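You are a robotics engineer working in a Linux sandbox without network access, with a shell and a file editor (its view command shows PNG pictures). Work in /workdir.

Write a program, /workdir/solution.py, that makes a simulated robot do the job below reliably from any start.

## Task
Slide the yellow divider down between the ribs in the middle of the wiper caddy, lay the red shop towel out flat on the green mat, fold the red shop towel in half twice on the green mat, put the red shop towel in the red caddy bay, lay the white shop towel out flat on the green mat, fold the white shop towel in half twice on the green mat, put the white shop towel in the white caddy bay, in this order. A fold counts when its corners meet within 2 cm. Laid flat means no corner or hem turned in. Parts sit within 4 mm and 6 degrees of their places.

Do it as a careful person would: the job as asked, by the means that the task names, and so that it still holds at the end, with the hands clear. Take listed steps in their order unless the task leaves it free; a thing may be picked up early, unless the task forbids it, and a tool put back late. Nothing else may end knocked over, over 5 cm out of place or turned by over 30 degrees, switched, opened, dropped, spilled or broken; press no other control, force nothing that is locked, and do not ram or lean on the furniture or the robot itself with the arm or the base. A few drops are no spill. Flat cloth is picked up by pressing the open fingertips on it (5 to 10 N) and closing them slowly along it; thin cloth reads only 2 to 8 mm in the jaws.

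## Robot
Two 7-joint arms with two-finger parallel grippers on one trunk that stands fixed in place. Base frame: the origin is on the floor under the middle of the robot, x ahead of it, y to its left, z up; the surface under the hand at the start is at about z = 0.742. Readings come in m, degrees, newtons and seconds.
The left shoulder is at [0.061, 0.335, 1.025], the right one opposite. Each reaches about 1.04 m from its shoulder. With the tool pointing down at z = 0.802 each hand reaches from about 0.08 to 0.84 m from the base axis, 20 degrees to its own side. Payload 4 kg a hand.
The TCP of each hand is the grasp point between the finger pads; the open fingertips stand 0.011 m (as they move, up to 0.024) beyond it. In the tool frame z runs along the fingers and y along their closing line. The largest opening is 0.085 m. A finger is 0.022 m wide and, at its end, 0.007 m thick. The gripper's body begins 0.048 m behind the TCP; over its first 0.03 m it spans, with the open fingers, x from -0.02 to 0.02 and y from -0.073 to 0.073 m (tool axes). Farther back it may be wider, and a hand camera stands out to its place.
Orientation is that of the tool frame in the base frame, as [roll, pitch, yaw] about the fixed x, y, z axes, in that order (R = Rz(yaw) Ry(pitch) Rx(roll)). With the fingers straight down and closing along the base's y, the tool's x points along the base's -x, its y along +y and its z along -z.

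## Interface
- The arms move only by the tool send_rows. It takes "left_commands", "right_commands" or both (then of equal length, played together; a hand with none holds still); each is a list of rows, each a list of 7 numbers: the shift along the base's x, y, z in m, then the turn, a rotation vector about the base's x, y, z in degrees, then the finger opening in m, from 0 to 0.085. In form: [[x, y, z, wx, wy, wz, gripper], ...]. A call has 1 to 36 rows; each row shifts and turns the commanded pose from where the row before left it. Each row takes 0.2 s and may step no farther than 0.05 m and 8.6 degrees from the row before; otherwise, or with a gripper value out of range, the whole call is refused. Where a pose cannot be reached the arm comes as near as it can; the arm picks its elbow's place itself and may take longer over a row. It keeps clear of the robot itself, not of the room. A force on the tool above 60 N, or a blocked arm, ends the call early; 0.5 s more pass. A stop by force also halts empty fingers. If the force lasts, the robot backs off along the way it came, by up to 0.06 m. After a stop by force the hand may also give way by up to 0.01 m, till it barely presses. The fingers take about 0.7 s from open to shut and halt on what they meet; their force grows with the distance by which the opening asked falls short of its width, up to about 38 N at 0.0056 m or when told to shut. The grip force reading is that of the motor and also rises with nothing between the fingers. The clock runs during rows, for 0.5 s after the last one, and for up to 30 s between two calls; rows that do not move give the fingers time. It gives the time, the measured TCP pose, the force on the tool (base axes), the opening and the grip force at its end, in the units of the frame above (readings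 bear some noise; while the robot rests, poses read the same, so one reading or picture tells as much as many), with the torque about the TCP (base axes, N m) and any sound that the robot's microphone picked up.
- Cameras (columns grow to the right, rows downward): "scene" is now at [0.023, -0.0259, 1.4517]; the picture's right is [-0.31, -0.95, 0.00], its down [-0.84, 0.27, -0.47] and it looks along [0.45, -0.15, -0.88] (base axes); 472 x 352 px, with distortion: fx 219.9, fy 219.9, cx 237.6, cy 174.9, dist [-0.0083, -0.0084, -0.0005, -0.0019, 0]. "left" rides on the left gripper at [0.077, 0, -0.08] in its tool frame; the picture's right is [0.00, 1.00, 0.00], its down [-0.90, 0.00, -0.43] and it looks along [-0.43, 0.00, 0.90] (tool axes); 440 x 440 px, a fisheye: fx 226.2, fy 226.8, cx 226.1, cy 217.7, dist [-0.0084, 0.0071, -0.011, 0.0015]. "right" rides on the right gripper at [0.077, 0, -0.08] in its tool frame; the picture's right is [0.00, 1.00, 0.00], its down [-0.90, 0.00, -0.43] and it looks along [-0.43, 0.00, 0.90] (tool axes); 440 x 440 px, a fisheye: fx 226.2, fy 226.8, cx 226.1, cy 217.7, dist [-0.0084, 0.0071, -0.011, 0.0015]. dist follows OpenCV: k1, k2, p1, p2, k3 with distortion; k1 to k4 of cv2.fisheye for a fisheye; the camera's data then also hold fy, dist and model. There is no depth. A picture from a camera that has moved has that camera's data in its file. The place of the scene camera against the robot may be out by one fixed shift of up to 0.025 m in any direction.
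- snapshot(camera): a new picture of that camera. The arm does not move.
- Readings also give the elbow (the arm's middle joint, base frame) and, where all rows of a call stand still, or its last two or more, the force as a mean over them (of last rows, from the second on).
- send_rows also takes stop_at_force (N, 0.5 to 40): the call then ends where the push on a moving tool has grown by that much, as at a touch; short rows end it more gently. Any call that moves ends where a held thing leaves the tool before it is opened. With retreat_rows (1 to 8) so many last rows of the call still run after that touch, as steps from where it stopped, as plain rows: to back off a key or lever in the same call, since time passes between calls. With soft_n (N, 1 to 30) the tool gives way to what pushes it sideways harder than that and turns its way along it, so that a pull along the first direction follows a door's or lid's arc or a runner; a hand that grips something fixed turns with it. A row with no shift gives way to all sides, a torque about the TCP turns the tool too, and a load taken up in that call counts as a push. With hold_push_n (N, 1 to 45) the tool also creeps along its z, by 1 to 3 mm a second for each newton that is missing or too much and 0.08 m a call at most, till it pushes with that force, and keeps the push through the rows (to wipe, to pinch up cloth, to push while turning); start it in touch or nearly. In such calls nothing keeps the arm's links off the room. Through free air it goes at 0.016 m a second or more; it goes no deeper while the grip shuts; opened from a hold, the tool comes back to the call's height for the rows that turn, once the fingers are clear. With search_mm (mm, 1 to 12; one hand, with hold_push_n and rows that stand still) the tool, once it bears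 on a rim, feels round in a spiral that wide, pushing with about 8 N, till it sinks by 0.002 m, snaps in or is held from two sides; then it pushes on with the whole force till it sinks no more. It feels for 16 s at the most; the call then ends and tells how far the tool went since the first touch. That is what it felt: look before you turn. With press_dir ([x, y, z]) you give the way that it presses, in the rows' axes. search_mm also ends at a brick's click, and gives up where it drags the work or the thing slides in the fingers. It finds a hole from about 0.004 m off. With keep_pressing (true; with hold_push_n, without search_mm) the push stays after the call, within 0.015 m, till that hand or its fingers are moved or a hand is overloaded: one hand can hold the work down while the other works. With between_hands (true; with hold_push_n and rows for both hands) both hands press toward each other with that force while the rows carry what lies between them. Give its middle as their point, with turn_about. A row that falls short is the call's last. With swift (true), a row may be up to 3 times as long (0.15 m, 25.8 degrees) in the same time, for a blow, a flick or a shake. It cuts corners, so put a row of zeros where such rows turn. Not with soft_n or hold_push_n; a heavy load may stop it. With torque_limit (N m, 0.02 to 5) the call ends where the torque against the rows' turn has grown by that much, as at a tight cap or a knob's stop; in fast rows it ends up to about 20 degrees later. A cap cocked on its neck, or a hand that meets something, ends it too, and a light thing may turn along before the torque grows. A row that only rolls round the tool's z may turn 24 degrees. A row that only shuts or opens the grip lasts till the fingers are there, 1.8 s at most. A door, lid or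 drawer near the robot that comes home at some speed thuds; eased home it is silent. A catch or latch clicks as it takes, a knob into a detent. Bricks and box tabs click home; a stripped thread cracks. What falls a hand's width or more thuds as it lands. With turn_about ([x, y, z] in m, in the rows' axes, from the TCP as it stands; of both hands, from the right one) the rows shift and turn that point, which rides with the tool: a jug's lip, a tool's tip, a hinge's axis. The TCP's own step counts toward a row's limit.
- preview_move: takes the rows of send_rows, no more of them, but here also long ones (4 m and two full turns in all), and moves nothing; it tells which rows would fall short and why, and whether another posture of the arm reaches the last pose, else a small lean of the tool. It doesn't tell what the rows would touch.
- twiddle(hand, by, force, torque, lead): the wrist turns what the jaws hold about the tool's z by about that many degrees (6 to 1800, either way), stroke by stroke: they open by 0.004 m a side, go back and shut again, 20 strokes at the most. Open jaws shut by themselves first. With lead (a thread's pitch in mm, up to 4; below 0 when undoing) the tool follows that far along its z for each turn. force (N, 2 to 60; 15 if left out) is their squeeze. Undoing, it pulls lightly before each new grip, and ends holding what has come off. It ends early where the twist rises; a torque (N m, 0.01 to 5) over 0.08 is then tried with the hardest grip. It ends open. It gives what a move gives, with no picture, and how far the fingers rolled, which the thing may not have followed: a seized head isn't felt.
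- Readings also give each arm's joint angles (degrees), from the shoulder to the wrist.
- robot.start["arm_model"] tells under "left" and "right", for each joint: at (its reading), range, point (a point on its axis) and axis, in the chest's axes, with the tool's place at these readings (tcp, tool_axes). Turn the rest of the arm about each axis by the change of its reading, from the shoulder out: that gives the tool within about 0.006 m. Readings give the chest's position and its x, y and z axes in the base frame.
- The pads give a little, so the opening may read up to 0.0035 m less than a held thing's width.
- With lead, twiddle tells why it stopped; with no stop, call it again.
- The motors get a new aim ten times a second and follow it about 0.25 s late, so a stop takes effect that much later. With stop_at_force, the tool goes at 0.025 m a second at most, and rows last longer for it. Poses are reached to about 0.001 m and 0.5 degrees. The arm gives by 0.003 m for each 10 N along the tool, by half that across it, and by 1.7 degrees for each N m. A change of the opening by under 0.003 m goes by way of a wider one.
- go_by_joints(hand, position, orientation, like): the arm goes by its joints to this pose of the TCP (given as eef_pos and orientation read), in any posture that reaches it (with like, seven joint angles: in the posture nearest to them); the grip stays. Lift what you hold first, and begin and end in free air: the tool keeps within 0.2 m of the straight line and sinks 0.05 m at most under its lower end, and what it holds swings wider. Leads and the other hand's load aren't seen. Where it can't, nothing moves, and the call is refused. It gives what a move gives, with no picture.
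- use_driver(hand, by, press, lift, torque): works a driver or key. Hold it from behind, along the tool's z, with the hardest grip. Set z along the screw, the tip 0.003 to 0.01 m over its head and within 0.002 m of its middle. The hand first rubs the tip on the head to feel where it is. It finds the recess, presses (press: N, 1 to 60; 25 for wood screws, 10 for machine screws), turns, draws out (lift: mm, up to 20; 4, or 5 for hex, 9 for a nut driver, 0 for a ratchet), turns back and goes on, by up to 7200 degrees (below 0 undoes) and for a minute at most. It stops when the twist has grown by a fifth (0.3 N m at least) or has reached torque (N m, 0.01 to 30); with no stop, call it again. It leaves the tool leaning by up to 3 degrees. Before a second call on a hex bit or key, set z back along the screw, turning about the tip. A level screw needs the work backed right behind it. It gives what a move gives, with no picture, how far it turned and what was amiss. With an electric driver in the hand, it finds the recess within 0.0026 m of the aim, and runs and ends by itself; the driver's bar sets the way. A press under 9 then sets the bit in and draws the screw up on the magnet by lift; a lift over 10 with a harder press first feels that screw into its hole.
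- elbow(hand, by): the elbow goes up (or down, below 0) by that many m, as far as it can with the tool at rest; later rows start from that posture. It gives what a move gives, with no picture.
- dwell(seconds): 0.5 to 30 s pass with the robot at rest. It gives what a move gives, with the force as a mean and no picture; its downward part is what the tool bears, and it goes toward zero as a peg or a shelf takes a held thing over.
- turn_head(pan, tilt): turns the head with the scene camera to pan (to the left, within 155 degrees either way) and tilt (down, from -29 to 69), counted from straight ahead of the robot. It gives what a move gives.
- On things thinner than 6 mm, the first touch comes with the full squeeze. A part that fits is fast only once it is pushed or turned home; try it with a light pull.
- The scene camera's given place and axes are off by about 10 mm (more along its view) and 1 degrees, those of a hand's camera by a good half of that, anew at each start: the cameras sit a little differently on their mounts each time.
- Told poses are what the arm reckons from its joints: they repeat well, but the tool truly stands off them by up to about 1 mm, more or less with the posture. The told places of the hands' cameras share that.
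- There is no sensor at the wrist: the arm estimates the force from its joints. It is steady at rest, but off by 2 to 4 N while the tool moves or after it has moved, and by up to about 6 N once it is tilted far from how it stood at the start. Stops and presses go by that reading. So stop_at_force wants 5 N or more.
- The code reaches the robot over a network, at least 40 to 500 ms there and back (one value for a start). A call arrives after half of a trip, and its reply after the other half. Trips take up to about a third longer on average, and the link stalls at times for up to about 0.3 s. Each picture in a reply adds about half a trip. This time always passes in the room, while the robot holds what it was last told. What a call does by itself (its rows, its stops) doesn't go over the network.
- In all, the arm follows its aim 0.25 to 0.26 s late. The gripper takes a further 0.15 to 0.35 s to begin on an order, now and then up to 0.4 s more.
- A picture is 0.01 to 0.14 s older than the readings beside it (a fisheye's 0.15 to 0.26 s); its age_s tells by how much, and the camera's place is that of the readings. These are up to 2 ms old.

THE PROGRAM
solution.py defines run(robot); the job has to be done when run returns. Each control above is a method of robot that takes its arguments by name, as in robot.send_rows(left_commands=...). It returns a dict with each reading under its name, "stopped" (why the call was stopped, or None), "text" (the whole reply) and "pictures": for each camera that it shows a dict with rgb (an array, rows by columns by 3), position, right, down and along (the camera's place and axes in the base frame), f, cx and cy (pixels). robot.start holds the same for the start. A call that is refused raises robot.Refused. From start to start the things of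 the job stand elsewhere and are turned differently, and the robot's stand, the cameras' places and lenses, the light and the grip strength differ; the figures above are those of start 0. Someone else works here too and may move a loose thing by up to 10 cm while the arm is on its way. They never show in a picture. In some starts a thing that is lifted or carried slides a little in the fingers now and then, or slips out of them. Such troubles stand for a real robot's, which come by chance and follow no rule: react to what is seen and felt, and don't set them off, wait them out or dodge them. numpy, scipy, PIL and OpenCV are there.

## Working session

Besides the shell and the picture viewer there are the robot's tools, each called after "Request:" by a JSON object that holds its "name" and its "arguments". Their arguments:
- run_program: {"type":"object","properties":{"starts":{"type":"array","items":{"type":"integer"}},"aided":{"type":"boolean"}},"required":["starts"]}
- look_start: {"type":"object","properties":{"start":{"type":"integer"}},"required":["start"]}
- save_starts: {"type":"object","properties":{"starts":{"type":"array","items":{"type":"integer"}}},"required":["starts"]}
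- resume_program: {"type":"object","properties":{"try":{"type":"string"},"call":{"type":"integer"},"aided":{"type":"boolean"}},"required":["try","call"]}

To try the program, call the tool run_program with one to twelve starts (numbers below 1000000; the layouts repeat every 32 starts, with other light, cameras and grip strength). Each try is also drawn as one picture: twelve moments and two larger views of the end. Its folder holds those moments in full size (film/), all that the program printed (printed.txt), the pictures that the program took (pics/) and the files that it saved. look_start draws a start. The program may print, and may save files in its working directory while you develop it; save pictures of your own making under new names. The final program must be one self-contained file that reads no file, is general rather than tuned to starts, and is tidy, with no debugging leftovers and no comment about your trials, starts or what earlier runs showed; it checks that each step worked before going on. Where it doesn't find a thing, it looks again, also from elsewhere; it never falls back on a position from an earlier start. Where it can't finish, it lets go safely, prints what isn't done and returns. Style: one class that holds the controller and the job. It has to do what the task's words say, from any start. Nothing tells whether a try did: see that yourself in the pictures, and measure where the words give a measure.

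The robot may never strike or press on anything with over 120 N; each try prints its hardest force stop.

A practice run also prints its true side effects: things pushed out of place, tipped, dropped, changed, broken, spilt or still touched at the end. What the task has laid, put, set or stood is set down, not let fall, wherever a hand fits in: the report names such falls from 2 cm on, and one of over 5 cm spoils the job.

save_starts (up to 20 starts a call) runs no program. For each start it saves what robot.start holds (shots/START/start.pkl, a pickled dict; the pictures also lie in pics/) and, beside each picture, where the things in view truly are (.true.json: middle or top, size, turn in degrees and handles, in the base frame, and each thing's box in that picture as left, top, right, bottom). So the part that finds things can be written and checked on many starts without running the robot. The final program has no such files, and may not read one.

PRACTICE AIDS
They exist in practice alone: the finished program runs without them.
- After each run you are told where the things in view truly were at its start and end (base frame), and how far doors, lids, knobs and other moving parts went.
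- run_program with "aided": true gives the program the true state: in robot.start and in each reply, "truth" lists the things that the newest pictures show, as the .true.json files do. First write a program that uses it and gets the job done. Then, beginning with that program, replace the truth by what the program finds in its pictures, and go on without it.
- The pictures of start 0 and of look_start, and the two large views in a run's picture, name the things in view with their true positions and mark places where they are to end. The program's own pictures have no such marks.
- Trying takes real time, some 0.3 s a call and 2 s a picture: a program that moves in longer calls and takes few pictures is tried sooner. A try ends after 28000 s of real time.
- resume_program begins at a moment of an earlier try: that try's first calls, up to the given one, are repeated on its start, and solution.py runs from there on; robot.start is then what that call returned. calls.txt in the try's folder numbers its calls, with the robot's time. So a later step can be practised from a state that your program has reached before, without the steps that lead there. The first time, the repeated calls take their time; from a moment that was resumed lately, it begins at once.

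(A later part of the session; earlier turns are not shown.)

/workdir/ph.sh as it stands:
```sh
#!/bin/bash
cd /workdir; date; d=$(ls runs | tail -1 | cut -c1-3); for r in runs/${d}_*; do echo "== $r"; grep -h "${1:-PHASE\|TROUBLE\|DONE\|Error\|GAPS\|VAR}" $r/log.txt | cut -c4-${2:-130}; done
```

Request:
{"name": "run_program", "arguments": {"starts": [0,1,2,3,6,8,9,14,15,18,21,23], "aided": true}}

```text
start 0: the program ran to its end; ended at 514 s after 213 calls; force stops 0; side effects: none; picture: runs/083_start0/film.png
truly, at the start (base frame, m): yellow divider middle [0.709, -0.208, 0.774], turned -84.0 degrees; red shop towel middle [0.43, 0.181, 0.754], its own corners [[0.352, 0.239, 0.746], [0.381, 0.156, 0.766], [0.532, 0.128, 0.741], [0.481, 0.27, 0.741]], 28% lying open; green mat top [0.483, -0.14, 0.742], turned -90.0 degrees; red caddy bay top [0.62, -0.475, 0.744], turned -90.0 degrees; white shop towel middle [0.657, 0.178, 0.751], its own corners [[0.567, 0.087, 0.741], [0.718, 0.078, 0.741], [0.767, 0.245, 0.741], [0.629, 0.257, 0.759]], 33% lying open; white caddy bay top [0.42, -0.475, 0.744], turned -90.0 degrees; wiper caddy middle [0.52, -0.475, 0.762], turned -90.0 degrees; divider rest middle [0.709, -0.208, 0.751], turned -84.0 degrees
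truly, at the end (base frame, m): yellow divider middle [0.521, -0.479, 0.774], turned -91.0 degrees; red shop towel middle [0.617, -0.489, 0.754], its own corners [[0.543, -0.375, 0.792], [0.569, -0.383, 0.771], [0.716, -0.447, 0.756], [0.685, -0.445, 0.764]], 31% lying open; green mat top [0.483, -0.14, 0.742], turned -90.0 degrees; red caddy bay top [0.621, -0.481, 0.744], turned -91.0 degrees; white shop towel middle [0.491, -0.044, 0.75], its own corners [[0.442, 0.06, 0.743], [0.595, -0.001, 0.743], [0.592, 0.017, 0.743], [0.415, 0.066, 0.741]], 35% lying open; white caddy bay top [0.421, -0.478, 0.744], turned -91.0 degrees; wiper caddy middle [0.521, -0.48, 0.762], turned -91.0 degrees
Trouble with spreading, folding and stowing the white towel: the caddy's labels were not seen well

start 1: the program ran to its end; ended at 598 s after 247 calls; force stops 0; side effects: none; picture: runs/083_start1/film.png
truly, at the start (base frame, m): yellow divider middle [0.764, -0.128, 0.774], turned -91.0 degrees; red shop towel middle [0.404, 0.232, 0.754], its own corners [[0.333, 0.3, 0.747], [0.352, 0.215, 0.766], [0.497, 0.167, 0.741], [0.465, 0.313, 0.741]], 27% lying open; green mat top [0.483, -0.09, 0.742], turned -90.0 degrees; red caddy bay top [0.62, -0.425, 0.744], turned -90.0 degrees; white shop towel middle [0.653, 0.291, 0.751], its own corners [[0.562, 0.201, 0.741], [0.713, 0.191, 0.741], [0.751, 0.347, 0.741], [0.627, 0.369, 0.76]], 33% lying open; white caddy bay top [0.42, -0.425, 0.744], turned -90.0 degrees; wiper caddy middle [0.52, -0.425, 0.762], turned -90.0 degrees; divider rest middle [0.764, -0.128, 0.751], turned -91.0 degrees
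truly, at the end (base frame, m): yellow divider middle [0.52, -0.425, 0.774], turned -90.0 degrees; red shop towel middle [0.614, -0.375, 0.765], its own corners [[0.685, -0.322, 0.745], [0.638, -0.498, 0.745], [0.524, -0.375, 0.745], [0.533, -0.322, 0.741]], 38% lying open; green mat top [0.483, -0.09, 0.742], turned -90.0 degrees; red caddy bay top [0.62, -0.425, 0.744], turned -90.0 degrees; white shop towel middle [0.527, -0.057, 0.748], its own corners [[0.587, 0.021, 0.743], [0.58, 0.014, 0.743], [0.596, 0.023, 0.745], [0.592, 0.026, 0.745]], 28% lying open; white caddy bay top [0.42, -0.425, 0.744], turned -90.0 degrees; wiper caddy middle [0.52, -0.425, 0.762], turned -90.0 degrees
Trouble with spreading, folding and stowing the white towel: the caddy's labels were not seen well

start 2: the program ran to its end; ended at 488 s after 213 calls; force stops 0; side effects: none; picture: runs/083_start2/film.png
truly, at the start (base frame, m): yellow divider middle [0.848, -0.038, 0.774], turned -89.0 degrees; red shop towel middle [0.525, 0.362, 0.754], its own corners [[0.45, 0.425, 0.747], [0.475, 0.34, 0.766], [0.622, 0.301, 0.741], [0.58, 0.447, 0.741]], 27% lying open; green mat top [0.583, -0.04, 0.742], turned -90.0 degrees; red caddy bay top [0.72, -0.375, 0.744], turned -90.0 degrees; white shop towel middle [0.758, 0.326, 0.751], its own corners [[0.697, 0.214, 0.742], [0.844, 0.247, 0.741], [0.828, 0.402, 0.74], [0.708, 0.394, 0.759]], 33% lying open; white caddy bay top [0.52, -0.375, 0.744], turned -90.0 degrees; wiper caddy middle [0.62, -0.375, 0.762], turned -90.0 degrees
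truly, at the end (base frame, m): yellow divider middle [0.62, -0.374, 0.774], turned -90.0 degrees; red shop towel middle [0.71, -0.342, 0.761], its own corners [[0.659, -0.191, 0.743], [0.675, -0.277, 0.753], [0.777, -0.468, 0.746], [0.811, -0.293, 0.797]], 40% lying open; green mat top [0.583, -0.04, 0.742], turned -90.0 degrees; red caddy bay top [0.72, -0.375, 0.744], turned -90.0 degrees; white shop towel middle [0.758, 0.326, 0.751], its own corners [[0.697, 0.214, 0.742], [0.844, 0.247, 0.741], [0.828, 0.402, 0.74], [0.708, 0.394, 0.759]], 33% lying open; white caddy bay top [0.52, -0.375, 0.744], turned -90.0 degrees; wiper caddy middle [0.62, -0.375, 0.762], turned -90.0 degrees
Trouble with fitting the divider: stopped in row 1 (right hand): the held thing left the tool; the commanded pose is now the measured one

start 3: the program ran to its end; ended at 497 s after 192 calls; force stops 0; side effects: none; picture: runs/083_start3/film.png
truly, at the start (base frame, m): yellow divider middle [0.84, -0.081, 0.774], turned -69.0 degrees; red shop towel middle [0.538, 0.328, 0.754], its own corners [[0.468, 0.396, 0.746], [0.486, 0.31, 0.767], [0.632, 0.263, 0.741], [0.599, 0.41, 0.741]], 27% lying open; green mat top [0.583, -0.04, 0.742], turned -90.0 degrees; red caddy bay top [0.72, -0.375, 0.744], turned -90.0 degrees; white shop towel middle [0.779, 0.315, 0.751], its own corners [[0.72, 0.202, 0.741], [0.866, 0.238, 0.741], [0.857, 0.402, 0.741], [0.728, 0.383, 0.76]], 33% lying open; white caddy bay top [0.52, -0.375, 0.744], turned -90.0 degrees; wiper caddy middle [0.62, -0.375, 0.762], turned -90.0 degrees
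truly, at the end (base frame, m): yellow divider middle [0.621, -0.375, 0.774], turned -90.0 degrees; red shop towel middle [0.721, -0.366, 0.754], its own corners [[0.776, -0.277, 0.792], [0.752, -0.347, 0.745], [0.802, -0.379, 0.745], [0.816, -0.277, 0.779]], 33% lying open; green mat top [0.583, -0.04, 0.742], turned -90.0 degrees; red caddy bay top [0.72, -0.375, 0.744], turned -90.0 degrees; white shop towel middle [0.779, 0.315, 0.751], its own corners [[0.72, 0.202, 0.741], [0.866, 0.238, 0.741], [0.857, 0.402, 0.741], [0.728, 0.383, 0.76]], 33% lying open; white caddy bay top [0.52, -0.375, 0.744], turned -90.0 degrees; wiper caddy middle [0.62, -0.375, 0.762], turned -90.0 degrees

start 6: the program ran to its end; ended at 479 s after 180 calls; force stops 0; side effects: none; picture: runs/083_start6/film.png
truly, at the start (base frame, m): yellow divider middle [0.821, -0.046, 0.774], turned -90.0 degrees; red shop towel middle [0.474, 0.388, 0.754], its own corners [[0.406, 0.459, 0.746], [0.421, 0.371, 0.767], [0.564, 0.318, 0.741], [0.539, 0.466, 0.741]], 28% lying open; green mat top [0.582, 0.01, 0.742], turned -90.0 degrees; red caddy bay top [0.72, -0.325, 0.744], turned -90.0 degrees; white shop towel middle [0.75, 0.337, 0.751], its own corners [[0.651, 0.256, 0.742], [0.799, 0.232, 0.741], [0.852, 0.384, 0.741], [0.729, 0.419, 0.759]], 33% lying open; white caddy bay top [0.52, -0.325, 0.744], turned -90.0 degrees
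truly, at the end (base frame, m): yellow divider middle [0.621, -0.324, 0.774], turned -90.0 degrees; red shop towel middle [0.726, -0.331, 0.751], its own corners [[0.811, -0.257, 0.745], [0.796, -0.26, 0.745], [0.795, -0.269, 0.745], [0.786, -0.274, 0.75]], 26% lying open; green mat top [0.582, 0.01, 0.742], turned -90.0 degrees; red caddy bay top [0.721, -0.325, 0.744], turned -90.0 degrees; white shop towel middle [0.602, -0.01, 0.744], its own corners [[0.494, -0.181, 0.743], [0.743, -0.139, 0.743], [0.718, 0.159, 0.743], [0.43, 0.098, 0.743]], 93% lying open; white caddy bay top [0.521, -0.325, 0.744], turned -90.0 degrees; wiper caddy middle [0.621, -0.325, 0.762], turned -90.0 degrees

start 8: the program ran to its end; ended at 477 s after 185 calls; force stops 0; side effects: none; picture: runs/083_start8/film.png
truly, at the start (base frame, m): yellow divider middle [0.854, -0.209, 0.774], turned -92.0 degrees; red shop towel middle [0.518, 0.114, 0.754], its own corners [[0.467, 0.198, 0.747], [0.463, 0.11, 0.767], [0.59, 0.025, 0.741], [0.598, 0.176, 0.741]], 28% lying open; green mat top [0.583, -0.19, 0.742], turned -90.0 degrees; red caddy bay top [0.72, -0.525, 0.744], turned -90.0 degrees; white shop towel middle [0.782, 0.15, 0.751], its own corners [[0.675, 0.08, 0.741], [0.819, 0.039, 0.741], [0.889, 0.185, 0.741], [0.771, 0.233, 0.76]], 33% lying open; white caddy bay top [0.52, -0.525, 0.744], turned -90.0 degrees; wiper caddy middle [0.62, -0.525, 0.762], turned -90.0 degrees; divider rest middle [0.854, -0.209, 0.751], turned -92.0 degrees
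truly, at the end (base frame, m): yellow divider middle [0.62, -0.525, 0.774], turned -90.0 degrees; red shop towel middle [0.568, -0.167, 0.744], its own corners [[0.717, -0.006, 0.744], [0.428, -0.021, 0.743], [0.423, -0.316, 0.743], [0.721, -0.307, 0.747]], 100% lying open; green mat top [0.583, -0.19, 0.742], turned -90.0 degrees; red caddy bay top [0.72, -0.525, 0.744], turned -90.0 degrees; white shop towel middle [0.782, 0.15, 0.751], its own corners [[0.675, 0.079, 0.741], [0.819, 0.039, 0.741], [0.889, 0.185, 0.741], [0.771, 0.233, 0.76]], 33% lying open; white caddy bay top [0.52, -0.525, 0.744], turned -90.0 degrees; wiper caddy middle [0.62, -0.525, 0.762], turned -90.0 degrees

start 9: the program ran to its end; ended at 621 s after 232 calls; force stops 0; side effects: none; picture: runs/083_start9/film.png
truly, at the start (base frame, m): yellow divider middle [0.777, -0.09, 0.774], turned -87.0 degrees; red shop towel middle [0.486, 0.334, 0.754], its own corners [[0.401, 0.383, 0.747], [0.44, 0.304, 0.767], [0.593, 0.293, 0.741], [0.527, 0.427, 0.741]], 27% lying open; green mat top [0.533, -0.04, 0.742], turned -90.0 degrees; red caddy bay top [0.67, -0.375, 0.744], turned -90.0 degrees; white shop towel middle [0.725, 0.263, 0.751], its own corners [[0.642, 0.167, 0.741], [0.793, 0.169, 0.741], [0.83, 0.339, 0.741], [0.692, 0.339, 0.76]], 33% lying open; white caddy bay top [0.47, -0.375, 0.744], turned -90.0 degrees; wiper caddy middle [0.57, -0.375, 0.762], turned -90.0 degrees
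truly, at the end (base frame, m): yellow divider middle [0.572, -0.384, 0.774], turned -92.0 degrees; red shop towel middle [0.671, -0.387, 0.751], its own corners [[0.632, -0.279, 0.812], [0.628, -0.288, 0.771], [0.767, -0.351, 0.745], [0.756, -0.349, 0.748]], 30% lying open; green mat top [0.533, -0.04, 0.742], turned -90.0 degrees; red caddy bay top [0.671, -0.387, 0.744], turned -92.0 degrees; white shop towel middle [0.521, -0.042, 0.747], its own corners [[0.573, 0.046, 0.743], [0.59, 0.012, 0.743], [0.61, 0.022, 0.743], [0.543, 0.043, 0.743]], 32% lying open; white caddy bay top [0.472, -0.381, 0.744], turned -92.0 degrees; wiper caddy middle [0.571, -0.384, 0.762], turned -92.0 degrees
Trouble with spreading, folding and stowing the white towel: the caddy's labels were not seen well

start 14: the program ran to its end; ended at 506 s after 211 calls; force stops 0; side effects: none; picture: runs/083_start14/film.png
truly, at the start (base frame, m): yellow divider middle [0.775, 0.025, 0.774], turned -104.0 degrees; red shop towel middle [0.444, 0.368, 0.754], its own corners [[0.36, 0.42, 0.747], [0.397, 0.34, 0.767], [0.549, 0.323, 0.741], [0.487, 0.46, 0.741]], 27% lying open; green mat top [0.533, 0.01, 0.742], turned -90.0 degrees; red caddy bay top [0.67, -0.325, 0.744], turned -90.0 degrees; white shop towel middle [0.734, 0.416, 0.751], its own corners [[0.71, 0.291, 0.741], [0.84, 0.365, 0.741], [0.785, 0.519, 0.741], [0.665, 0.467, 0.76]], 34% lying open; white caddy bay top [0.47, -0.325, 0.744], turned -90.0 degrees; wiper caddy middle [0.57, -0.325, 0.762], turned -90.0 degrees
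truly, at the end (base frame, m): yellow divider middle [0.57, -0.327, 0.774], turned -90.0 degrees; red shop towel middle [0.664, -0.323, 0.753], its own corners [[0.637, -0.23, 0.794], [0.614, -0.219, 0.786], [0.766, -0.267, 0.756], [0.729, -0.277, 0.754]], 32% lying open; green mat top [0.533, 0.01, 0.742], turned -90.0 degrees; red caddy bay top [0.67, -0.328, 0.744], turned -90.0 degrees; white shop towel middle [0.517, 0.025, 0.743], its own corners [[0.383, -0.14, 0.743], [0.673, -0.114, 0.747], [0.644, 0.186, 0.743], [0.355, 0.157, 0.743]], 99% lying open; white caddy bay top [0.47, -0.326, 0.744], turned -90.0 degrees; wiper caddy middle [0.57, -0.327, 0.762], turned -90.0 degrees
Spreading the white towel again: a pinch caught nothing

start 15: the program ran to its end; ended at 584 s after 249 calls; force stops 0; side effects: none; picture: runs/083_start15/film.png
truly, at the start (base frame, m): yellow divider middle [0.788, -0.224, 0.774], turned -115.0 degrees; red shop towel middle [0.486, 0.179, 0.754], its own corners [[0.413, 0.244, 0.747], [0.435, 0.159, 0.767], [0.582, 0.117, 0.741], [0.544, 0.263, 0.741]], 27% lying open; green mat top [0.533, -0.14, 0.742], turned -90.0 degrees; red caddy bay top [0.67, -0.475, 0.744], turned -90.0 degrees; white shop towel middle [0.759, 0.221, 0.751], its own corners [[0.714, 0.101, 0.742], [0.855, 0.154, 0.741], [0.826, 0.315, 0.741], [0.701, 0.283, 0.76]], 34% lying open; white caddy bay top [0.47, -0.475, 0.744], turned -90.0 degrees; wiper caddy middle [0.57, -0.475, 0.762], turned -90.0 degrees; divider rest middle [0.788, -0.224, 0.751], turned -115.0 degrees
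truly, at the end (base frame, m): yellow divider middle [0.57, -0.475, 0.774], turned -90.0 degrees; red shop towel middle [0.668, -0.443, 0.756], its own corners [[0.648, -0.316, 0.767], [0.644, -0.346, 0.741], [0.754, -0.405, 0.745], [0.766, -0.434, 0.747]], 34% lying open; green mat top [0.533, -0.14, 0.742], turned -90.0 degrees; red caddy bay top [0.67, -0.475, 0.744], turned -90.0 degrees; white shop towel middle [0.486, -0.433, 0.764], its own corners [[0.375, -0.407, 0.745], [0.471, -0.45, 0.745], [0.544, -0.336, 0.743], [0.454, -0.315, 0.743]], 34% lying open; white caddy bay top [0.47, -0.475, 0.744], turned -90.0 degrees; wiper caddy middle [0.57, -0.475, 0.762], turned -90.0 degrees
The job is done.

start 18: the program ran to its end; ended at 486 s after 190 calls; force stops 0; side effects: none; picture: runs/083_start18/film.png
truly, at the start (base frame, m): yellow divider middle [0.799, -0.27, 0.774], turned -96.0 degrees; red shop towel middle [0.477, 0.166, 0.754], its own corners [[0.423, 0.249, 0.747], [0.422, 0.16, 0.767], [0.553, 0.081, 0.741], [0.555, 0.232, 0.741]], 27% lying open; green mat top [0.533, -0.19, 0.742], turned -90.0 degrees; red caddy bay top [0.67, -0.525, 0.744], turned -90.0 degrees; white shop towel middle [0.716, 0.172, 0.751], its own corners [[0.666, 0.054, 0.742], [0.808, 0.1, 0.741], [0.796, 0.272, 0.741], [0.66, 0.238, 0.759]], 33% lying open; white caddy bay top [0.47, -0.525, 0.744], turned -90.0 degrees; wiper caddy middle [0.57, -0.525, 0.762], turned -90.0 degrees
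truly, at the end (base frame, m): yellow divider middle [0.57, -0.525, 0.774], turned -90.0 degrees; red shop towel middle [0.683, -0.483, 0.763], its own corners [[0.735, -0.459, 0.752], [0.718, -0.424, 0.787], [0.735, -0.386, 0.742], [0.757, -0.532, 0.748]], 33% lying open; green mat top [0.533, -0.19, 0.742], turned -90.0 degrees; red caddy bay top [0.67, -0.525, 0.744], turned -90.0 degrees; white shop towel middle [0.533, -0.161, 0.744], its own corners [[0.394, -0.312, 0.743], [0.68, -0.305, 0.746], [0.673, -0.015, 0.743], [0.382, -0.024, 0.743]], 97% lying open; white caddy bay top [0.47, -0.525, 0.744], turned -90.0 degrees; wiper caddy middle [0.57, -0.525, 0.762], turned -90.0 degrees

start 21: the program ran to its end; ended at 513 s after 202 calls; force stops 0; side effects: none; picture: runs/083_start21/film.png
truly, at the start (base frame, m): yellow divider middle [0.859, -0.176, 0.774], turned -70.0 degrees; red shop towel middle [0.545, 0.285, 0.754], its own corners [[0.467, 0.346, 0.747], [0.496, 0.262, 0.766], [0.645, 0.229, 0.741], [0.597, 0.372, 0.741]], 27% lying open; green mat top [0.583, -0.09, 0.742], turned -90.0 degrees; red caddy bay top [0.72, -0.425, 0.744], turned -90.0 degrees; white shop towel middle [0.793, 0.301, 0.751], its own corners [[0.719, 0.197, 0.741], [0.869, 0.212, 0.741], [0.881, 0.373, 0.741], [0.754, 0.377, 0.758]], 33% lying open; white caddy bay top [0.52, -0.425, 0.744], turned -90.0 degrees; wiper caddy middle [0.62, -0.425, 0.762], turned -90.0 degrees
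truly, at the end (base frame, m): yellow divider middle [0.62, -0.425, 0.774], turned -90.0 degrees; red shop towel middle [0.712, -0.45, 0.756], its own corners [[0.64, -0.351, 0.745], [0.706, -0.362, 0.747], [0.816, -0.459, 0.744], [0.767, -0.359, 0.748]], 27% lying open; green mat top [0.583, -0.09, 0.742], turned -90.0 degrees; red caddy bay top [0.72, -0.425, 0.744], turned -90.0 degrees; white shop towel middle [0.554, -0.069, 0.745], its own corners [[0.414, -0.224, 0.744], [0.705, -0.208, 0.744], [0.656, 0.084, 0.743], [0.411, 0.068, 0.743]], 92% lying open; white caddy bay top [0.52, -0.425, 0.744], turned -90.0 degrees; wiper caddy middle [0.62, -0.425, 0.762], turned -90.0 degrees

start 23: the program ran to its end; ended at 495 s after 206 calls; force stops 0; side effects: none; picture: runs/083_start23/film.png
truly, at the start (base frame, m): yellow divider middle [0.757, -0.262, 0.774], turned -88.0 degrees; red shop towel middle [0.445, 0.104, 0.754], its own corners [[0.377, 0.175, 0.748], [0.392, 0.089, 0.767], [0.535, 0.034, 0.741], [0.509, 0.183, 0.741]], 27% lying open; green mat top [0.483, -0.19, 0.742], turned -90.0 degrees; red caddy bay top [0.62, -0.525, 0.744], turned -90.0 degrees; white shop towel middle [0.675, 0.201, 0.751], its own corners [[0.592, 0.104, 0.741], [0.742, 0.106, 0.741], [0.775, 0.268, 0.741], [0.641, 0.278, 0.76]], 33% lying open; white caddy bay top [0.42, -0.525, 0.744], turned -90.0 degrees; wiper caddy middle [0.52, -0.525, 0.762], turned -90.0 degrees; divider rest middle [0.757, -0.262, 0.751], turned -88.0 degrees
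truly, at the end (base frame, m): yellow divider middle [0.521, -0.528, 0.774], turned -91.0 degrees; red shop towel middle [0.616, -0.515, 0.754], its own corners [[0.689, -0.403, 0.783], [0.592, -0.421, 0.799], [0.704, -0.476, 0.745], [0.67, -0.492, 0.745]], 34% lying open; green mat top [0.483, -0.19, 0.742], turned -90.0 degrees; red caddy bay top [0.621, -0.529, 0.744], turned -91.0 degrees; white shop towel middle [0.467, -0.172, 0.747], its own corners [[0.356, -0.32, 0.743], [0.635, -0.249, 0.744], [0.53, 0.01, 0.743], [0.336, -0.099, 0.743]], 72% lying open; white caddy bay top [0.421, -0.527, 0.744], turned -91.0 degrees; wiper caddy middle [0.521, -0.528, 0.762], turned -91.0 degrees
```

```bash
cd /workdir && ./ph.sh "PHASE\|TROUBLE\|DONE\|Error" 112 | grep -v "ridge\|lifted\|laid"
```

```text
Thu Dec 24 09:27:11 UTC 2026
== runs/083_start0
PHASE flat red t 204.2 sides [302. 293. 298. 294.] diag [422. 418.] z [1. 1. 1. 3.] top 0.752 open 1.0
PHASE F1 max 16 x [  3  -0   3  -5] y [-145 -156 143 157] z [  1   1   3   1] at [615 -102] top 0.755 0.54 ga
PHASE pinched max 294 x [ -1   8  10 -17] y [-141 -138 125 153] z [  1   1   3   1] at [598 -102] top 0.796 0
PHASE hanging max 119 x [-32  56  36 -58] y [-30  -4  28   6] z [ -1  31  33  -1] at [536 118] top 0.918 0.13
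PHASE F2 max 187 x [-42  79  66 -102] y [ 26 -24 -24  22] z [ -1   1   4   0] at [508  44] top 0.779 0.35 gap
PHASE taken max 189 x [-44  81  67 -103] y [ 26 -22 -24  20] z [ -1   1   4   0] at [507  42] top 0.777 0.32 
PHASE hung max 165 x [-68  76  50 -56] y [ -2 -41  -8  52] z [  1  37  51   1] at [618 -302] top 0.921 0.15 g
PHASE in max 189 x [-59  88  57 -85] y [ 29 -33 -33  36] z [ 30  15  22  49] at [625 -406] top 0.791 0.3 gap 
PHASE stowed max 191 x [-59  88  57 -85] y [ 30 -34 -32  38] z [ 29  14  22  50] at [628 -412] top 0.792 0.31
PHASE flat white t 400.7 sides [290. 297. 287. 292.] diag [410. 415.] z [1. 3. 1. 1.] top 0.749 open 0.97
PHASE F1 max 6 x [ -1   4  -1  -2] y [-148 -148 148 146] z [  1   5   3   1] at [616 -124] top 0.757 0.51 gap
PHASE pinched max 280 x [ -0   6   2  -6] y [-140 -131 130 140] z [  1   4   2   1] at [600 -125] top 0.797 0
PHASE hanging max 145 x [-66  66  60 -62] y [-40  -0  22  18] z [ -1  43  35  -1] at [528 106] top 0.918 0.15
PHASE F2 max 192 x [-69  84  81 -96] y [ 24 -36 -18  30] z [  1   1   1  -1] at [511  36] top 0.777 0.35 gap 
TROUBLE in locate_caddy the caddy's labels were not seen well
 if s.robot.t > LIMIT and name in ('hang_and_lay', 'drag', 'shake_out', 'insert_divider'): raise TimeoutError
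eoutError
== runs/083_start1
PHASE flat red t 198.9 sides [297. 288. 298. 295.] diag [411. 422.] z [1. 1. 3. 3.] top 0.751 open 0.97
TROUBLE in fold_once the cloth could not be carried there
PHASE F1 max 110 x [ 44 -50 -52  58] y [-147 -149 145 152] z [  1   3   7   1] at [592 -66] top 0.758 0.66 ga
TROUBLE in fold_again a pose was out of reach
PHASE pinched max 273 x [ 48 -50 -60  62] y [-128 -116 112 132] z [  1   2   7   1] at [590 -66] top 0.814 0.
TROUBLE in fold_again the cloth could not be carried there
PHASE taken max 169 x [ 36 -33 -82  79] y [-34 -66  76  24] z [ 12  27   8   1] at [570 -50] top 0.784 0.32 g
PHASE hung max 204 x [ 24 -84 -19  79] y [-52 -50 108  -6] z [165  54  48  14] at [607 -260] top 0.926 0.24 g
PHASE in max 207 x [ 42 -70 -62  90] y [-122   5  58  58] z [  3   3  -1   2] at [594 -380] top 0.802 0.37 ga
PHASE stowed max 205 x [ 43 -71 -62  90] y [-119   4  57  57] z [  3   3  -1   3] at [595 -379] top 0.802 0.3
PHASE flat white t 487.5 sides [296. 300. 292. 295.] diag [414. 422.] z [1. 2. 1. 1.] top 0.748 open 0.98
PHASE F1 max 5 x [  3  -1   0  -3] y [-151 -150 152 149] z [  1   3   2   1] at [619 -77] top 0.767 0.51 gap 
PHASE pinched max 267 x [  1  -6   5   0] y [-134 -130 132 132] z [  1   3   1   1] at [609 -76] top 0.799 0.
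PHASE hanging max 26 x [  4  -8   6  -2] y [ -8 -13  10  12] z [ 29  31  31  25] at [586 132] top 0.919 0.1 g
PHASE F2 max 18 x [ -2  -9   7   3] y [  0  -7   2   5] z [  1   1   3   3] at [589  21] top 0.769 0.28 gap 8
TROUBLE in locate_caddy the caddy's labels were not seen well
 if s.robot.t > LIMIT and name in ('hang_and_lay', 'drag', 'shake_out', 'insert_divider'): raise TimeoutError
eoutError
== runs/083_start14
PHASE flat red t 190.4 sides [301. 291. 295. 295.] diag [422. 414.] z [1. 1. 1. 3.] top 0.751 open 0.98
PHASE F1 max 33 x [-19  14   9  -5] y [-149 -150 148 152] z [  1   1   4   1] at [600  -3] top 0.767 0.53 gap
PHASE pinched max 270 x [-12  23  10 -22] y [-135 -131 130 135] z [  1   1   4   1] at [584  -5] top 0.801 0.
PHASE hanging max 115 x [-56  53  33 -31] y [-26   2   8  16] z [  1  25  31   5] at [548 127] top 0.916 0.11
PHASE F2 max 152 x [-84  66  45 -28] y [ 10 -10 -16  16] z [  1   5   9   1] at [539  36] top 0.77 0.36 gap 8
PHASE taken max 149 x [-83  65  46 -29] y [  9  -9 -16  17] z [  1   6   9   1] at [538  39] top 0.771 0.33 g
PHASE hung max 142 x [-69  68  32 -30] y [ -8 -45  16  37] z [  1   8  41   1] at [657 -166] top 0.918 0.15 g
PHASE in max 161 x [-72  79  43 -49] y [ 28 -18 -28  18] z [ 44  14  12  52] at [686 -246] top 0.794 0.31 gap
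PHASE stowed max 162 x [-72  80  42 -50] y [ 29 -19 -29  18] z [ 44  14  12  52] at [686 -248] top 0.794 0.32
TROUBLE in drag a pinch caught nothing
 if s.robot.t > LIMIT and name in ('hang_and_lay', 'drag', 'shake_out', 'insert_divider'): raise TimeoutError
eoutError
== runs/083_start15
PHASE flat red t 179.2 sides [301. 286. 294. 296.] diag [418. 414.] z [1. 1. 4. 3.] top 0.754 open 0.97
PHASE F1 max 9 x [  4  -2  -4   3] y [-150 -150 148 152] z [  1   5   4   1] at [612 -106] top 0.759 0.51 gap
PHASE pinched max 269 x [  8   4  -6  -6] y [-130 -127 118 139] z [  1   3   3   1] at [603 -107] top 0.8 0.4
PHASE hanging max 44 x [  2   1  -3   1] y [ -9 -24  16  16] z [ 25  28  46  25] at [595 144] top 0.92 0.09 g
PHASE F2 max 20 x [  1  -1  -1   2] y [  3  -2 -11   9] z [  2   1   5   2] at [599  20] top 0.761 0.27 gap 8
PHASE taken max 22 x [  0  -1   0   0] y [  4  -1 -12  10] z [  1   1   5   2] at [591  38] top 0.762 0.26 ga
PHASE hung max 177 x [-56  52  68 -64] y [ 53 -68 -48  64] z [  1  13  43   1] at [680 -274] top 0.916 0.16 g
PHASE in max 167 x [-59  51  62 -54] y [ 28 -29 -59  59] z [ -1   3   6  25] at [703 -375] top 0.8 0.33 gap 8
PHASE stowed max 168 x [-59  51  63 -55] y [ 29 -30 -59  59] z [ -1   3   5  25] at [703 -375] top 0.8 0.34 g
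PHASE flat white t 419.0 sides [297. 299. 296. 299.] diag [420. 423.] z [1. 5. 1. 2.] top 0.748 open 1.0
PHASE F1 max 4 x [  3   1  -1  -2] y [-150 -150 149 150] z [  3   6   1   1] at [619 -126] top 0.758 0.51 gap
PHASE pinched max 282 x [-10  -4  10   4] y [-144 -127 132 138] z [  3   5   1   1] at [610 -128] top 0.796 0
TROUBLE in fold_again the cloth could not be carried there
PHASE pinched max 147 x [-38  15  28  -6] y [-58 -20  -8  86] z [  3   1   9   1] at [566 -150] top 0.806 0.2
PHASE hanging max 166 x [-74 -17  89   2] y [-16 -10  12  13] z [ 60  79  75  -1] at [555 136] top 0.937 0.18
PHASE F2 max 175 x [-55  -2  95 -39] y [ -3 -47 -31  81] z [  1   1   1  -1] at [571  -7] top 0.805 0.32 gap 
PHASE taken max 180 x [-58   0  98 -40] y [  1 -49 -33  81] z [  1   1   1  -1] at [570  -6] top 0.793 0.31 g
PHASE hung max 194 x [-86  14  74  -2] y [-48 -72  10 110] z [ 45  66   1   1] at [490 -260] top 0.918 0.24 g
PHASE in max 184 x [-86  10  82  -6] y [-30 -74  42  62] z [  3   6   1   1] at [462 -378] top 0.802 0.34 gap
PHASE stowed max 183 x [-86  10  83  -7] y [-30 -73  41  62] z [  3   3   1   1] at [461 -377] top 0.801 0.34
E t 584.5
== runs/083_start18
PHASE flat red t 214.6 sides [295. 289. 300. 295.] diag [412. 422.] z [1. 1. 1. 2.] top 0.748 open 0.96
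PHASE F1 max 23 x [  9   4   4 -16] y [-145 -154 143 155] z [  1   1   2   1] at [610 -156] top 0.766 0.52 ga
PHASE pinched max 275 x [  3   6   4 -14] y [-131 -133 124 141] z [  1   1   2   1] at [594 -158] top 0.795 0
TROUBLE in fold_again stopped in row 11 (right hand): the held thing left the tool; the commanded pose is now
PHASE pinched max 67 x [-22  -8  42 -12] y [  8 -15  -8  16] z [  1   1   3   1] at [584 -180] top 0.803 0.21
PHASE hanging max 235 x [ -4 -84  86   0] y [  6 -20  -8  22] z [ 84   7 169  84] at [544 118] top 0.922 0.14
PHASE F2 max 236 x [  9 -105  82  13] y [  2  68 -75   5] z [  2   1  18   3] at [558 -78] top 0.777 0.3 gap 
PHASE taken max 215 x [ 11 -108  75  22] y [ -3  59 -51  -5] z [  7   1  27  11] at [557 -62] top 0.782 0.27 
PHASE hung max 143 x [  9 -28  20  -2] y [-28  64 -30  -6] z [ 11   1  97  25] at [700 -316] top 0.92 0.21 ga
PHASE in max 152 x [-18  -1  20  -2] y [ 28  67 -83 -11] z [ 45   0   4  13] at [736 -451] top 0.816 0.34 gap
PHASE stowed max 148 x [-18  -1  21  -1] y [ 26  64 -82  -9] z [ 45   0   6  10] at [736 -450] top 0.813 0.33
 if s.robot.t > LIMIT and name in ('hang_and_lay', 'drag', 'shake_out', 'insert_divider'): raise TimeoutError
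eoutError
== runs/083_start2
TROUBLE in insert_divider stopped in row 1 (right hand): the held thing left the tool; the commanded pose is 
PHASE flat red t 286.9 sides [299. 294. 298. 294.] diag [424. 413.] z [1. 1. 1. 3.] top 0.75 open 1.0
PHASE F1 max 31 x [  9  11   2 -22] y [-140 -159 140 160] z [  1   1   3   1] at [608 -27] top 0.764 0.55 gap
PHASE pinched max 297 x [  9  19  11 -40] y [-129 -142 122 149] z [  1   1   3   1] at [597 -28] top 0.8 0.49
TROUBLE in fold_again the cloth could not be carried there
PHASE pinched max 140 x [-20  52  32 -64] y [-46 -22  12  56] z [  1   1   0   1] at [568 -22] top 0.811 0.21
TROUBLE in fold_again the cloth could not be carried there
PHASE taken max 132 x [ -4  39  17 -51] y [-50 -47  49  49] z [  1   2   2   1] at [557 -11] top 0.79 0.24 ga
PHASE hung max 238 x [-56  56  47 -47] y [-60 -54   2 111] z [ 11 138   1   1] at [710 -204] top 0.926 0.22 g
PHASE in max 293 x [-54  42  82 -70] y [ 28 -156  12 114] z [ 11  16  55   1] at [729 -306] top 0.798 0.4 gap
PHASE stowed max 301 x [-56  46  80 -72] y [ 30 -161  14 116] z [ 11   4  55   1] at [730 -307] top 0.798 0.4
 if s.robot.t > LIMIT and name in ('hang_and_lay', 'drag', 'shake_out', 'insert_divider'): raise TimeoutError
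eoutError
== runs/083_start21
PHASE flat red t 237.6 sides [301. 295. 292. 294.] diag [424. 412.] z [1. 1. 1. 6.] top 0.749 open 0.98
PHASE F1 max 24 x [  9   6  -1 -14] y [-143 -154 139 158] z [  1   3   6   1] at [610 -56] top 0.758 0.53 gap
PHASE pinched max 294 x [  7  13   4 -25] y [-140 -135 123 152] z [  1   1   5   1] at [595 -56] top 0.797 0.
TROUBLE in fold_again the cloth could not be carried there
PHASE pinched max 158 x [-26  60  18 -52] y [-64 -24  -2  90] z [  1   1   0   1] at [564 -60] top 0.828 0.19
PHASE hanging max 191 x [ -6  84   9 -86] y [-36 -18  14  42] z [ 75 142  65  80] at [545 138] top 0.947 0.13
PHASE F2 max 210 x [ -9  89  23 -104] y [ 16 -63  28  20] z [  4   3   4   1] at [542 -31] top 0.786 0.28 gap
PHASE taken max 214 x [ -6  90  26 -109] y [ 16 -62  28  17] z [  4   2   4   1] at [540 -28] top 0.799 0.25 
PHASE hung max 196 x [-16  80  30 -96] y [ -5 -14  26  -6] z [ 49 125  56  39] at [734 -264] top 0.935 0.13 g
PHASE in max 201 x [-24  84  27 -87] y [ 20 -74  20  32] z [  5   2   6   3] at [732 -386] top 0.793 0.25 gap
PHASE stowed max 206 x [-26  84  35 -92] y [ 21 -76  24  32] z [  5   2   6   3] at [732 -383] top 0.794 0.27
 if s.robot.t > LIMIT and name in ('hang_and_lay', 'drag', 'shake_out', 'insert_divider'): raise TimeoutError
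eoutError
== runs/083_start23
PHASE flat red t 321.3 sides [299. 292. 294. 295.] diag [421. 414.] z [1. 2. 1. 2.] top 0.749 open 1.0
PHASE F1 max 24 x [ 10   1   3 -13] y [-142 -154 139 157] z [  1   1   3   1] at [608 -159] top 0.77 0.51 gap
PHASE pinched max 287 x [  9  14   4 -26] y [-135 -132 117 150] z [  1   1   2   1] at [599 -159] top 0.799 0
PHASE hanging max 97 x [-46  42  32 -26] y [ -3 -25  10  18] z [ -1  33  47  -1] at [560 100] top 0.918 0.15 
PHASE F2 max 88 x [-30  33  31 -34] y [ -2  -7 -25  34] z [  8   1   3  -1] at [569  -6] top 0.778 0.31 gap 8
PHASE taken max 89 x [-29  36  27 -33] y [  2  -8 -30  35] z [ 11   1   2  -1] at [565  -7] top 0.777 0.27 ga
PHASE hung max 154 x [-75  29   6  41] y [ 63 -50 -34  21] z [  3  14  40   0] at [641 -339] top 0.916 0.17 g
PHASE in max 136 x [-72  40   7  26] y [ 27 -28 -45  45] z [ 57   3   3  42] at [662 -444] top 0.801 0.33 gap
PHASE stowed max 136 x [-72  40   6  25] y [ 27 -28 -44  45] z [ 57   3   3  41] at [664 -448] top 0.8 0.34 g
 if s.robot.t > LIMIT and name in ('hang_and_lay', 'drag', 'shake_out', 'insert_divider'): raise TimeoutError
eoutError
== runs/083_start3
PHASE flat red t 342.9 sides [296. 289. 298. 295.] diag [413. 420.] z [1. 1. 1. 3.] top 0.749 open 0.96
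PHASE F1 max 33 x [  4   5   8 -17] y [-140 -160 139 161] z [  1   1   3   1] at [611 -31] top 0.769 0.54 gap
TROUBLE in fold_again the cloth could not be carried there
PHASE pinched max 283 x [  9  12  14 -34] y [-124 -137 118 142] z [  1   1   3   1] at [587 -30] top 0.81 0.4
TROUBLE in fold_again the cloth could not be carried there
PHASE taken max 153 x [-12  30  23 -41] y [-44 -40 -12  96] z [  1   1   1   1] at [584 -38] top 0.786 0.22 g
PHASE hung max 151 x [ -4  34  -8 -21] y [-20 -42  -1  62] z [ 82  96   1   1] at [755 -208] top 0.92 0.13 ga
PHASE in max 116 x [-35  15  29 -10] y [-28 -60  44  44] z [  3   3  37  50] at [787 -320] top 0.803 0.31 gap
PHASE stowed max 115 x [-34  16  30 -10] y [-27 -59  43  43] z [  3   3  37  50] at [786 -320] top 0.801 0.33
 if s.robot.t > LIMIT and name in ('hang_and_lay', 'drag', 'shake_out', 'insert_divider'): raise TimeoutError
eoutError
== runs/083_start6
PHASE flat red t 254.4 sides [301. 291. 294. 297.] diag [426. 411.] z [1. 1. 1. 3.] top 0.748 open 1.0
PHASE F1 max 16 x [  6   0  -8   0] y [-146 -152 143 156] z [  1   2   4   1] at [612  -6] top 0.762 0.51 gap
PHASE pinched max 272 x [  8   0  -6  -2] y [-128 -132 120 140] z [  1   3   4   1] at [604  -4] top 0.799 0.
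PHASE hanging max 47 x [ -7  -8   1  14] y [ -3 -25  14  15] z [ 27  34  49  25] at [585 137] top 0.922 0.11 
PHASE F2 max 37 x [-15  -8   7  17] y [  8 -13  -9  14] z [  1   1   4   1] at [578   9] top 0.781 0.27 gap 8
PHASE taken max 37 x [-16  -8   7  16] y [  8 -14  -8  14] z [  1   1   5   1] at [574  14] top 0.785 0.24 ga
PHASE hung max 36 x [  4 -12 -10  18] y [ -8 -13  14   8] z [ 42  44  63  42] at [794 -154] top 0.939 0.1 gap
PHASE in max 31 x [ -1  -2 -11  14] y [  5  -4  -9   8] z [  3   3   8   3] at [797 -266] top 0.786 0.24 gap 
PHASE stowed max 31 x [ -1  -2 -11  14] y [  5  -4  -9   8] z [  3   3   8   3] at [797 -265] top 0.786 0.26 
 if s.robot.t > LIMIT and name in ('hang_and_lay', 'drag', 'shake_out', 'insert_divider'): raise TimeoutError
eoutError
== runs/083_start8
 if s.robot.t > LIMIT and name in ('hang_and_lay', 'drag', 'shake_out', 'insert_divider'): raise TimeoutError
eoutError
== runs/083_start9
PHASE flat red t 233.5 sides [297. 293. 295. 297.] diag [413. 423.] z [1. 1. 2. 7.] top 0.749 open 0.98
PHASE F1 max 46 x [-11   4  22 -14] y [-138 -160 135 164] z [  1   2   3   1] at [611 -33] top 0.757 0.56 gap
PHASE pinched max 294 x [ -4   2  30 -28] y [-129 -140 116 152] z [  1   3   6   1] at [594 -31] top 0.798 0.
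PHASE hanging max 103 x [-30  38  43 -51] y [ -3 -24  10  18] z [  7  33  32   1] at [554 141] top 0.917 0.12
PHASE F2 max 125 x [-30  41  48 -60] y [  8 -25 -22  40] z [  3   2   5   1] at [554  40] top 0.772 0.35 gap 
PHASE taken max 125 x [-31  42  50 -61] y [  7 -22 -21  36] z [  4   2   4   1] at [550  41] top 0.77 0.31 ga
PHASE hung max 200 x [-61  80  60 -79] y [ 19 -58 -15  55] z [  1  47  46   1] at [689 -208] top 0.923 0.14 g
PHASE in max 169 x [-68  72  61 -65] y [ 27 -34 -32  39] z [ 30   3   6  71] at [693 -309] top 0.813 0.29 gap
PHASE stowed max 167 x [-68  71  60 -64] y [ 29 -34 -32  38] z [ 29   3   6  70] at [696 -317] top 0.812 0.3 
PHASE flat white t 489.1 sides [294. 299. 297. 303.] diag [427. 416.] z [1. 3. 1. 1.] top 0.75 open 1.0
PHASE F1 max 12 x [  2  -4   2   0] y [-156 -146 152 148] z [  3   5   1   1] at [615 -44] top 0.757 0.52 gap
PHASE pinched max 276 x [ -9  -7  10   6] y [-142 -124 132 134] z [  2   4   1   1] at [604 -42] top 0.799 0.
PHASE hanging max 67 x [ -9   9  29 -28] y [ -9  -9  22  -5] z [  3  31  24   1] at [572 117] top 0.918 0.1 g
PHASE F2 max 70 x [ -6  11  31 -36] y [ 15 -19  -9  12] z [  1   1   1   1] at [579  31] top 0.769 0.32 gap 8
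TROUBLE in locate_caddy the caddy's labels were not seen well
 if s.robot.t > LIMIT and name in ('hang_and_lay', 'drag', 'shake_out', 'insert_divider'): raise TimeoutError
eoutError
```

```bash
cd /workdir && ./ph.sh "PHASE F1\|PHASE ridge\|PHASE pinched\|PHASE hanging" 84 | head -90; ls runs/083_start0 | grep note | head -20; cat dev/raw.py
```

```text
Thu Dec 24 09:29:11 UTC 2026
== runs/083_start0
PHASE F1 max 16 x [  3  -0   3  -5] y [-145 -156 143 157] z [  1   1   3   1] at 
PHASE ridge max 306 x [  6   0   3 -10] y [-142 -152 138 154] z [  1   1   3   1]
PHASE pinched max 294 x [ -1   8  10 -17] y [-141 -138 125 153] z [  1   1   3   
PHASE hanging max 119 x [-32  56  36 -58] y [-30  -4  28   6] z [ -1  31  33  -1]
PHASE F1 max 6 x [ -1   4  -1  -2] y [-148 -148 148 146] z [  1   5   3   1] at [
PHASE ridge max 291 x [  3   1  -3  -2] y [-146 -142 142 146] z [  1   4   3   1]
PHASE pinched max 280 x [ -0   6   2  -6] y [-140 -131 130 140] z [  1   4   2   
PHASE hanging max 145 x [-66  66  60 -62] y [-40  -0  22  18] z [ -1  43  35  -1]
== runs/083_start1
PHASE F1 max 110 x [ 44 -50 -52  58] y [-147 -149 145 152] z [  1   3   7   1] at
PHASE ridge max 296 x [ 49 -52 -62  66] y [-146 -122 116 150] z [  1   2   8   1]
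PHASE pinched max 273 x [ 48 -50 -60  62] y [-128 -116 112 132] z [  1   2   7   
PHASE F1 max 5 x [  3  -1   0  -3] y [-151 -150 152 149] z [  1   3   2   1] at [
PHASE ridge max 299 x [  0  -7   4   2] y [-150 -145 149 147] z [  1   3   1   1]
PHASE pinched max 267 x [  1  -6   5   0] y [-134 -130 132 132] z [  1   3   1   
PHASE hanging max 26 x [  4  -8   6  -2] y [ -8 -13  10  12] z [ 29  31  31  25] 
== runs/083_start14
PHASE F1 max 33 x [-19  14   9  -5] y [-149 -150 148 152] z [  1   1   4   1] at 
PHASE ridge max 284 x [ -5  18   2 -16] y [-137 -142 142 138] z [  1   1   3   1]
PHASE pinched max 270 x [-12  23  10 -22] y [-135 -131 130 135] z [  1   1   4   
PHASE hanging max 115 x [-56  53  33 -31] y [-26   2   8  16] z [  1  25  31   5]
== runs/083_start15
PHASE F1 max 9 x [  4  -2  -4   3] y [-150 -150 148 152] z [  1   5   4   1] at [
PHASE ridge max 299 x [  8   2  -8  -2] y [-148 -146 142 151] z [  1   4   4   1]
PHASE pinched max 269 x [  8   4  -6  -6] y [-130 -127 118 139] z [  1   3   3   
PHASE hanging max 44 x [  2   1  -3   1] y [ -9 -24  16  16] z [ 25  28  46  25] 
PHASE F1 max 4 x [  3   1  -1  -2] y [-150 -150 149 150] z [  3   6   1   1] at [
PHASE ridge max 298 x [  1  -7   4   2] y [-150 -144 146 148] z [  3   6   1   1]
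PHASE pinched max 282 x [-10  -4  10   4] y [-144 -127 132 138] z [  3   5   1   
PHASE ridge max 152 x [-45  10  43  -8] y [-60 -20  -8  87] z [  3   1   6   1] a
PHASE pinched max 147 x [-38  15  28  -6] y [-58 -20  -8  86] z [  3   1   9   1]
PHASE hanging max 166 x [-74 -17  89   2] y [-16 -10  12  13] z [ 60  79  75  -1]
== runs/083_start18
PHASE F1 max 23 x [  9   4   4 -16] y [-145 -154 143 155] z [  1   1   2   1] at 
PHASE ridge max 299 x [  8   1   6 -15] y [-141 -149 140 150] z [  1   1   2   1]
PHASE pinched max 275 x [  3   6   4 -14] y [-131 -133 124 141] z [  1   1   2   
PHASE ridge max 95 x [-30  -5  60 -24] y [ 12 -16 -20  24] z [  1   1   5   1] at
PHASE pinched max 67 x [-22  -8  42 -12] y [  8 -15  -8  16] z [  1   1   3   1] 
PHASE hanging max 235 x [ -4 -84  86   0] y [  6 -20  -8  22] z [ 84   7 169  84]
== runs/083_start2
PHASE F1 max 31 x [  9  11   2 -22] y [-140 -159 140 160] z [  1   1   3   1] at 
PHASE ridge max 309 x [ 16  14   2 -32] y [-134 -156 138 150] z [  1   1   3   1]
PHASE pinched max 297 x [  9  19  11 -40] y [-129 -142 122 149] z [  1   1   3   
PHASE ridge max 146 x [-21  52  35 -65] y [-45 -29  15  59] z [  1   0   0   1] a
PHASE pinched max 140 x [-20  52  32 -64] y [-46 -22  12  56] z [  1   1   0   1]
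== runs/083_start21
PHASE F1 max 24 x [  9   6  -1 -14] y [-143 -154 139 158] z [  1   3   6   1] at 
PHASE ridge max 303 x [ 12   5  -0 -16] y [-142 -149 137 153] z [  1   2   7   1]
PHASE pinched max 294 x [  7  13   4 -25] y [-140 -135 123 152] z [  1   1   5   
PHASE ridge max 164 x [-25  60  20 -54] y [-66 -29   6  89] z [  1   0   1   1] a
PHASE pinched max 158 x [-26  60  18 -52] y [-64 -24  -2  90] z [  1   1   0   1]
PHASE hanging max 191 x [ -6  84   9 -86] y [-36 -18  14  42] z [ 75 142  65  80]
== runs/083_start23
PHASE F1 max 24 x [ 10   1   3 -13] y [-142 -154 139 157] z [  1   1   3   1] at 
PHASE ridge max 303 x [ 15   2  -2 -16] y [-140 -149 135 153] z [  1   1   3   1]
PHASE pinched max 287 x [  9  14   4 -26] y [-135 -132 117 150] z [  1   1   2   
PHASE hanging max 97 x [-46  42  32 -26] y [ -3 -25  10  18] z [ -1  33  47  -1] 
== runs/083_start3
PHASE F1 max 33 x [  4   5   8 -17] y [-140 -160 139 161] z [  1   1   3   1] at 
PHASE ridge max 300 x [ 13   3  13 -28] y [-132 -149 133 149] z [  1   1   3   1]
PHASE pinched max 283 x [  9  12  14 -34] y [-124 -137 118 142] z [  1   1   3   
== runs/083_start6
PHASE F1 max 16 x [  6   0  -8   0] y [-146 -152 143 156] z [  1   2   4   1] at 
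PHASE ridge max 303 x [  9  -1  -7  -1] y [-146 -148 139 155] z [  1   3   4   1]
PHASE pinched max 272 x [  8   0  -6  -2] y [-128 -132 120 140] z [  1   3   4   
PHASE hanging max 47 x [ -7  -8   1  14] y [ -3 -25  14  15] z [ 27  34  49  25] 
== runs/083_start8
== runs/083_start9
PHASE F1 max 46 x [-11   4  22 -14] y [-138 -160 135 164] z [  1   2   3   1] at 
PHASE ridge max 307 x [ -0  -2  24 -22] y [-134 -152 132 154] z [  1   1   5   1]
PHASE pinched max 294 x [ -4   2  30 -28] y [-129 -140 116 152] z [  1   3   6   
PHASE hanging max 103 x [-30  38  43 -51] y [ -3 -24  10  18] z [  7  33  32   1]
PHASE F1 max 12 x [  2  -4   2   0] y [-156 -146 152 148] z [  3   5   1   1] at 
PHASE ridge max 297 x [ -4  -9   6   7] y [-150 -141 147 144] z [  3   5   1   1]
PHASE pinched max 276 x [ -9  -7  10   6] y [-142 -124 132 134] z [  2   4   1   
PHASE hanging max 67 x [ -9   9  29 -28] y [ -9  -9  22  -5] z [  3  31  24   1] 
v0109_right_note.pkl
v0112_right_note.pkl
v0114_right_note.pkl
v0116_right_note.pkl
v0132_right_note.pkl
v0134_right_note.pkl
v0136_right_note.pkl
v0138_right_note.pkl
v0188_right_note.pkl
v0191_right_note.pkl
v0193_right_note.pkl
v0195_right_note.pkl
# raw.py COLS SIZE files... : the raw pictures side by side
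import pickle,sys,numpy as np,cv2
from PIL import Image
cols,size=int(sys.argv[1]),int(sys.argv[2]); ims=[]
for f in sys.argv[3:]:
    v=pickle.load(open(f,'rb')); im=cv2.resize(np.ascontiguousarray(v['rgb']),(size,size),interpolation=cv2.INTER_AREA if size<440 else cv2.INTER_CUBIC)
    cv2.putText(im,f.split('start')[-1][:24],(5,15),0,0.5,(255,255,0),1); ims.append(im)
while len(ims)%cols: ims.append(ims[0]*0)
Image.fromarray(np.vstack([np.hstack(ims[i:i+cols]) for i in range(0,len(ims),cols)])).save('/workdir/pics/m.png')
```

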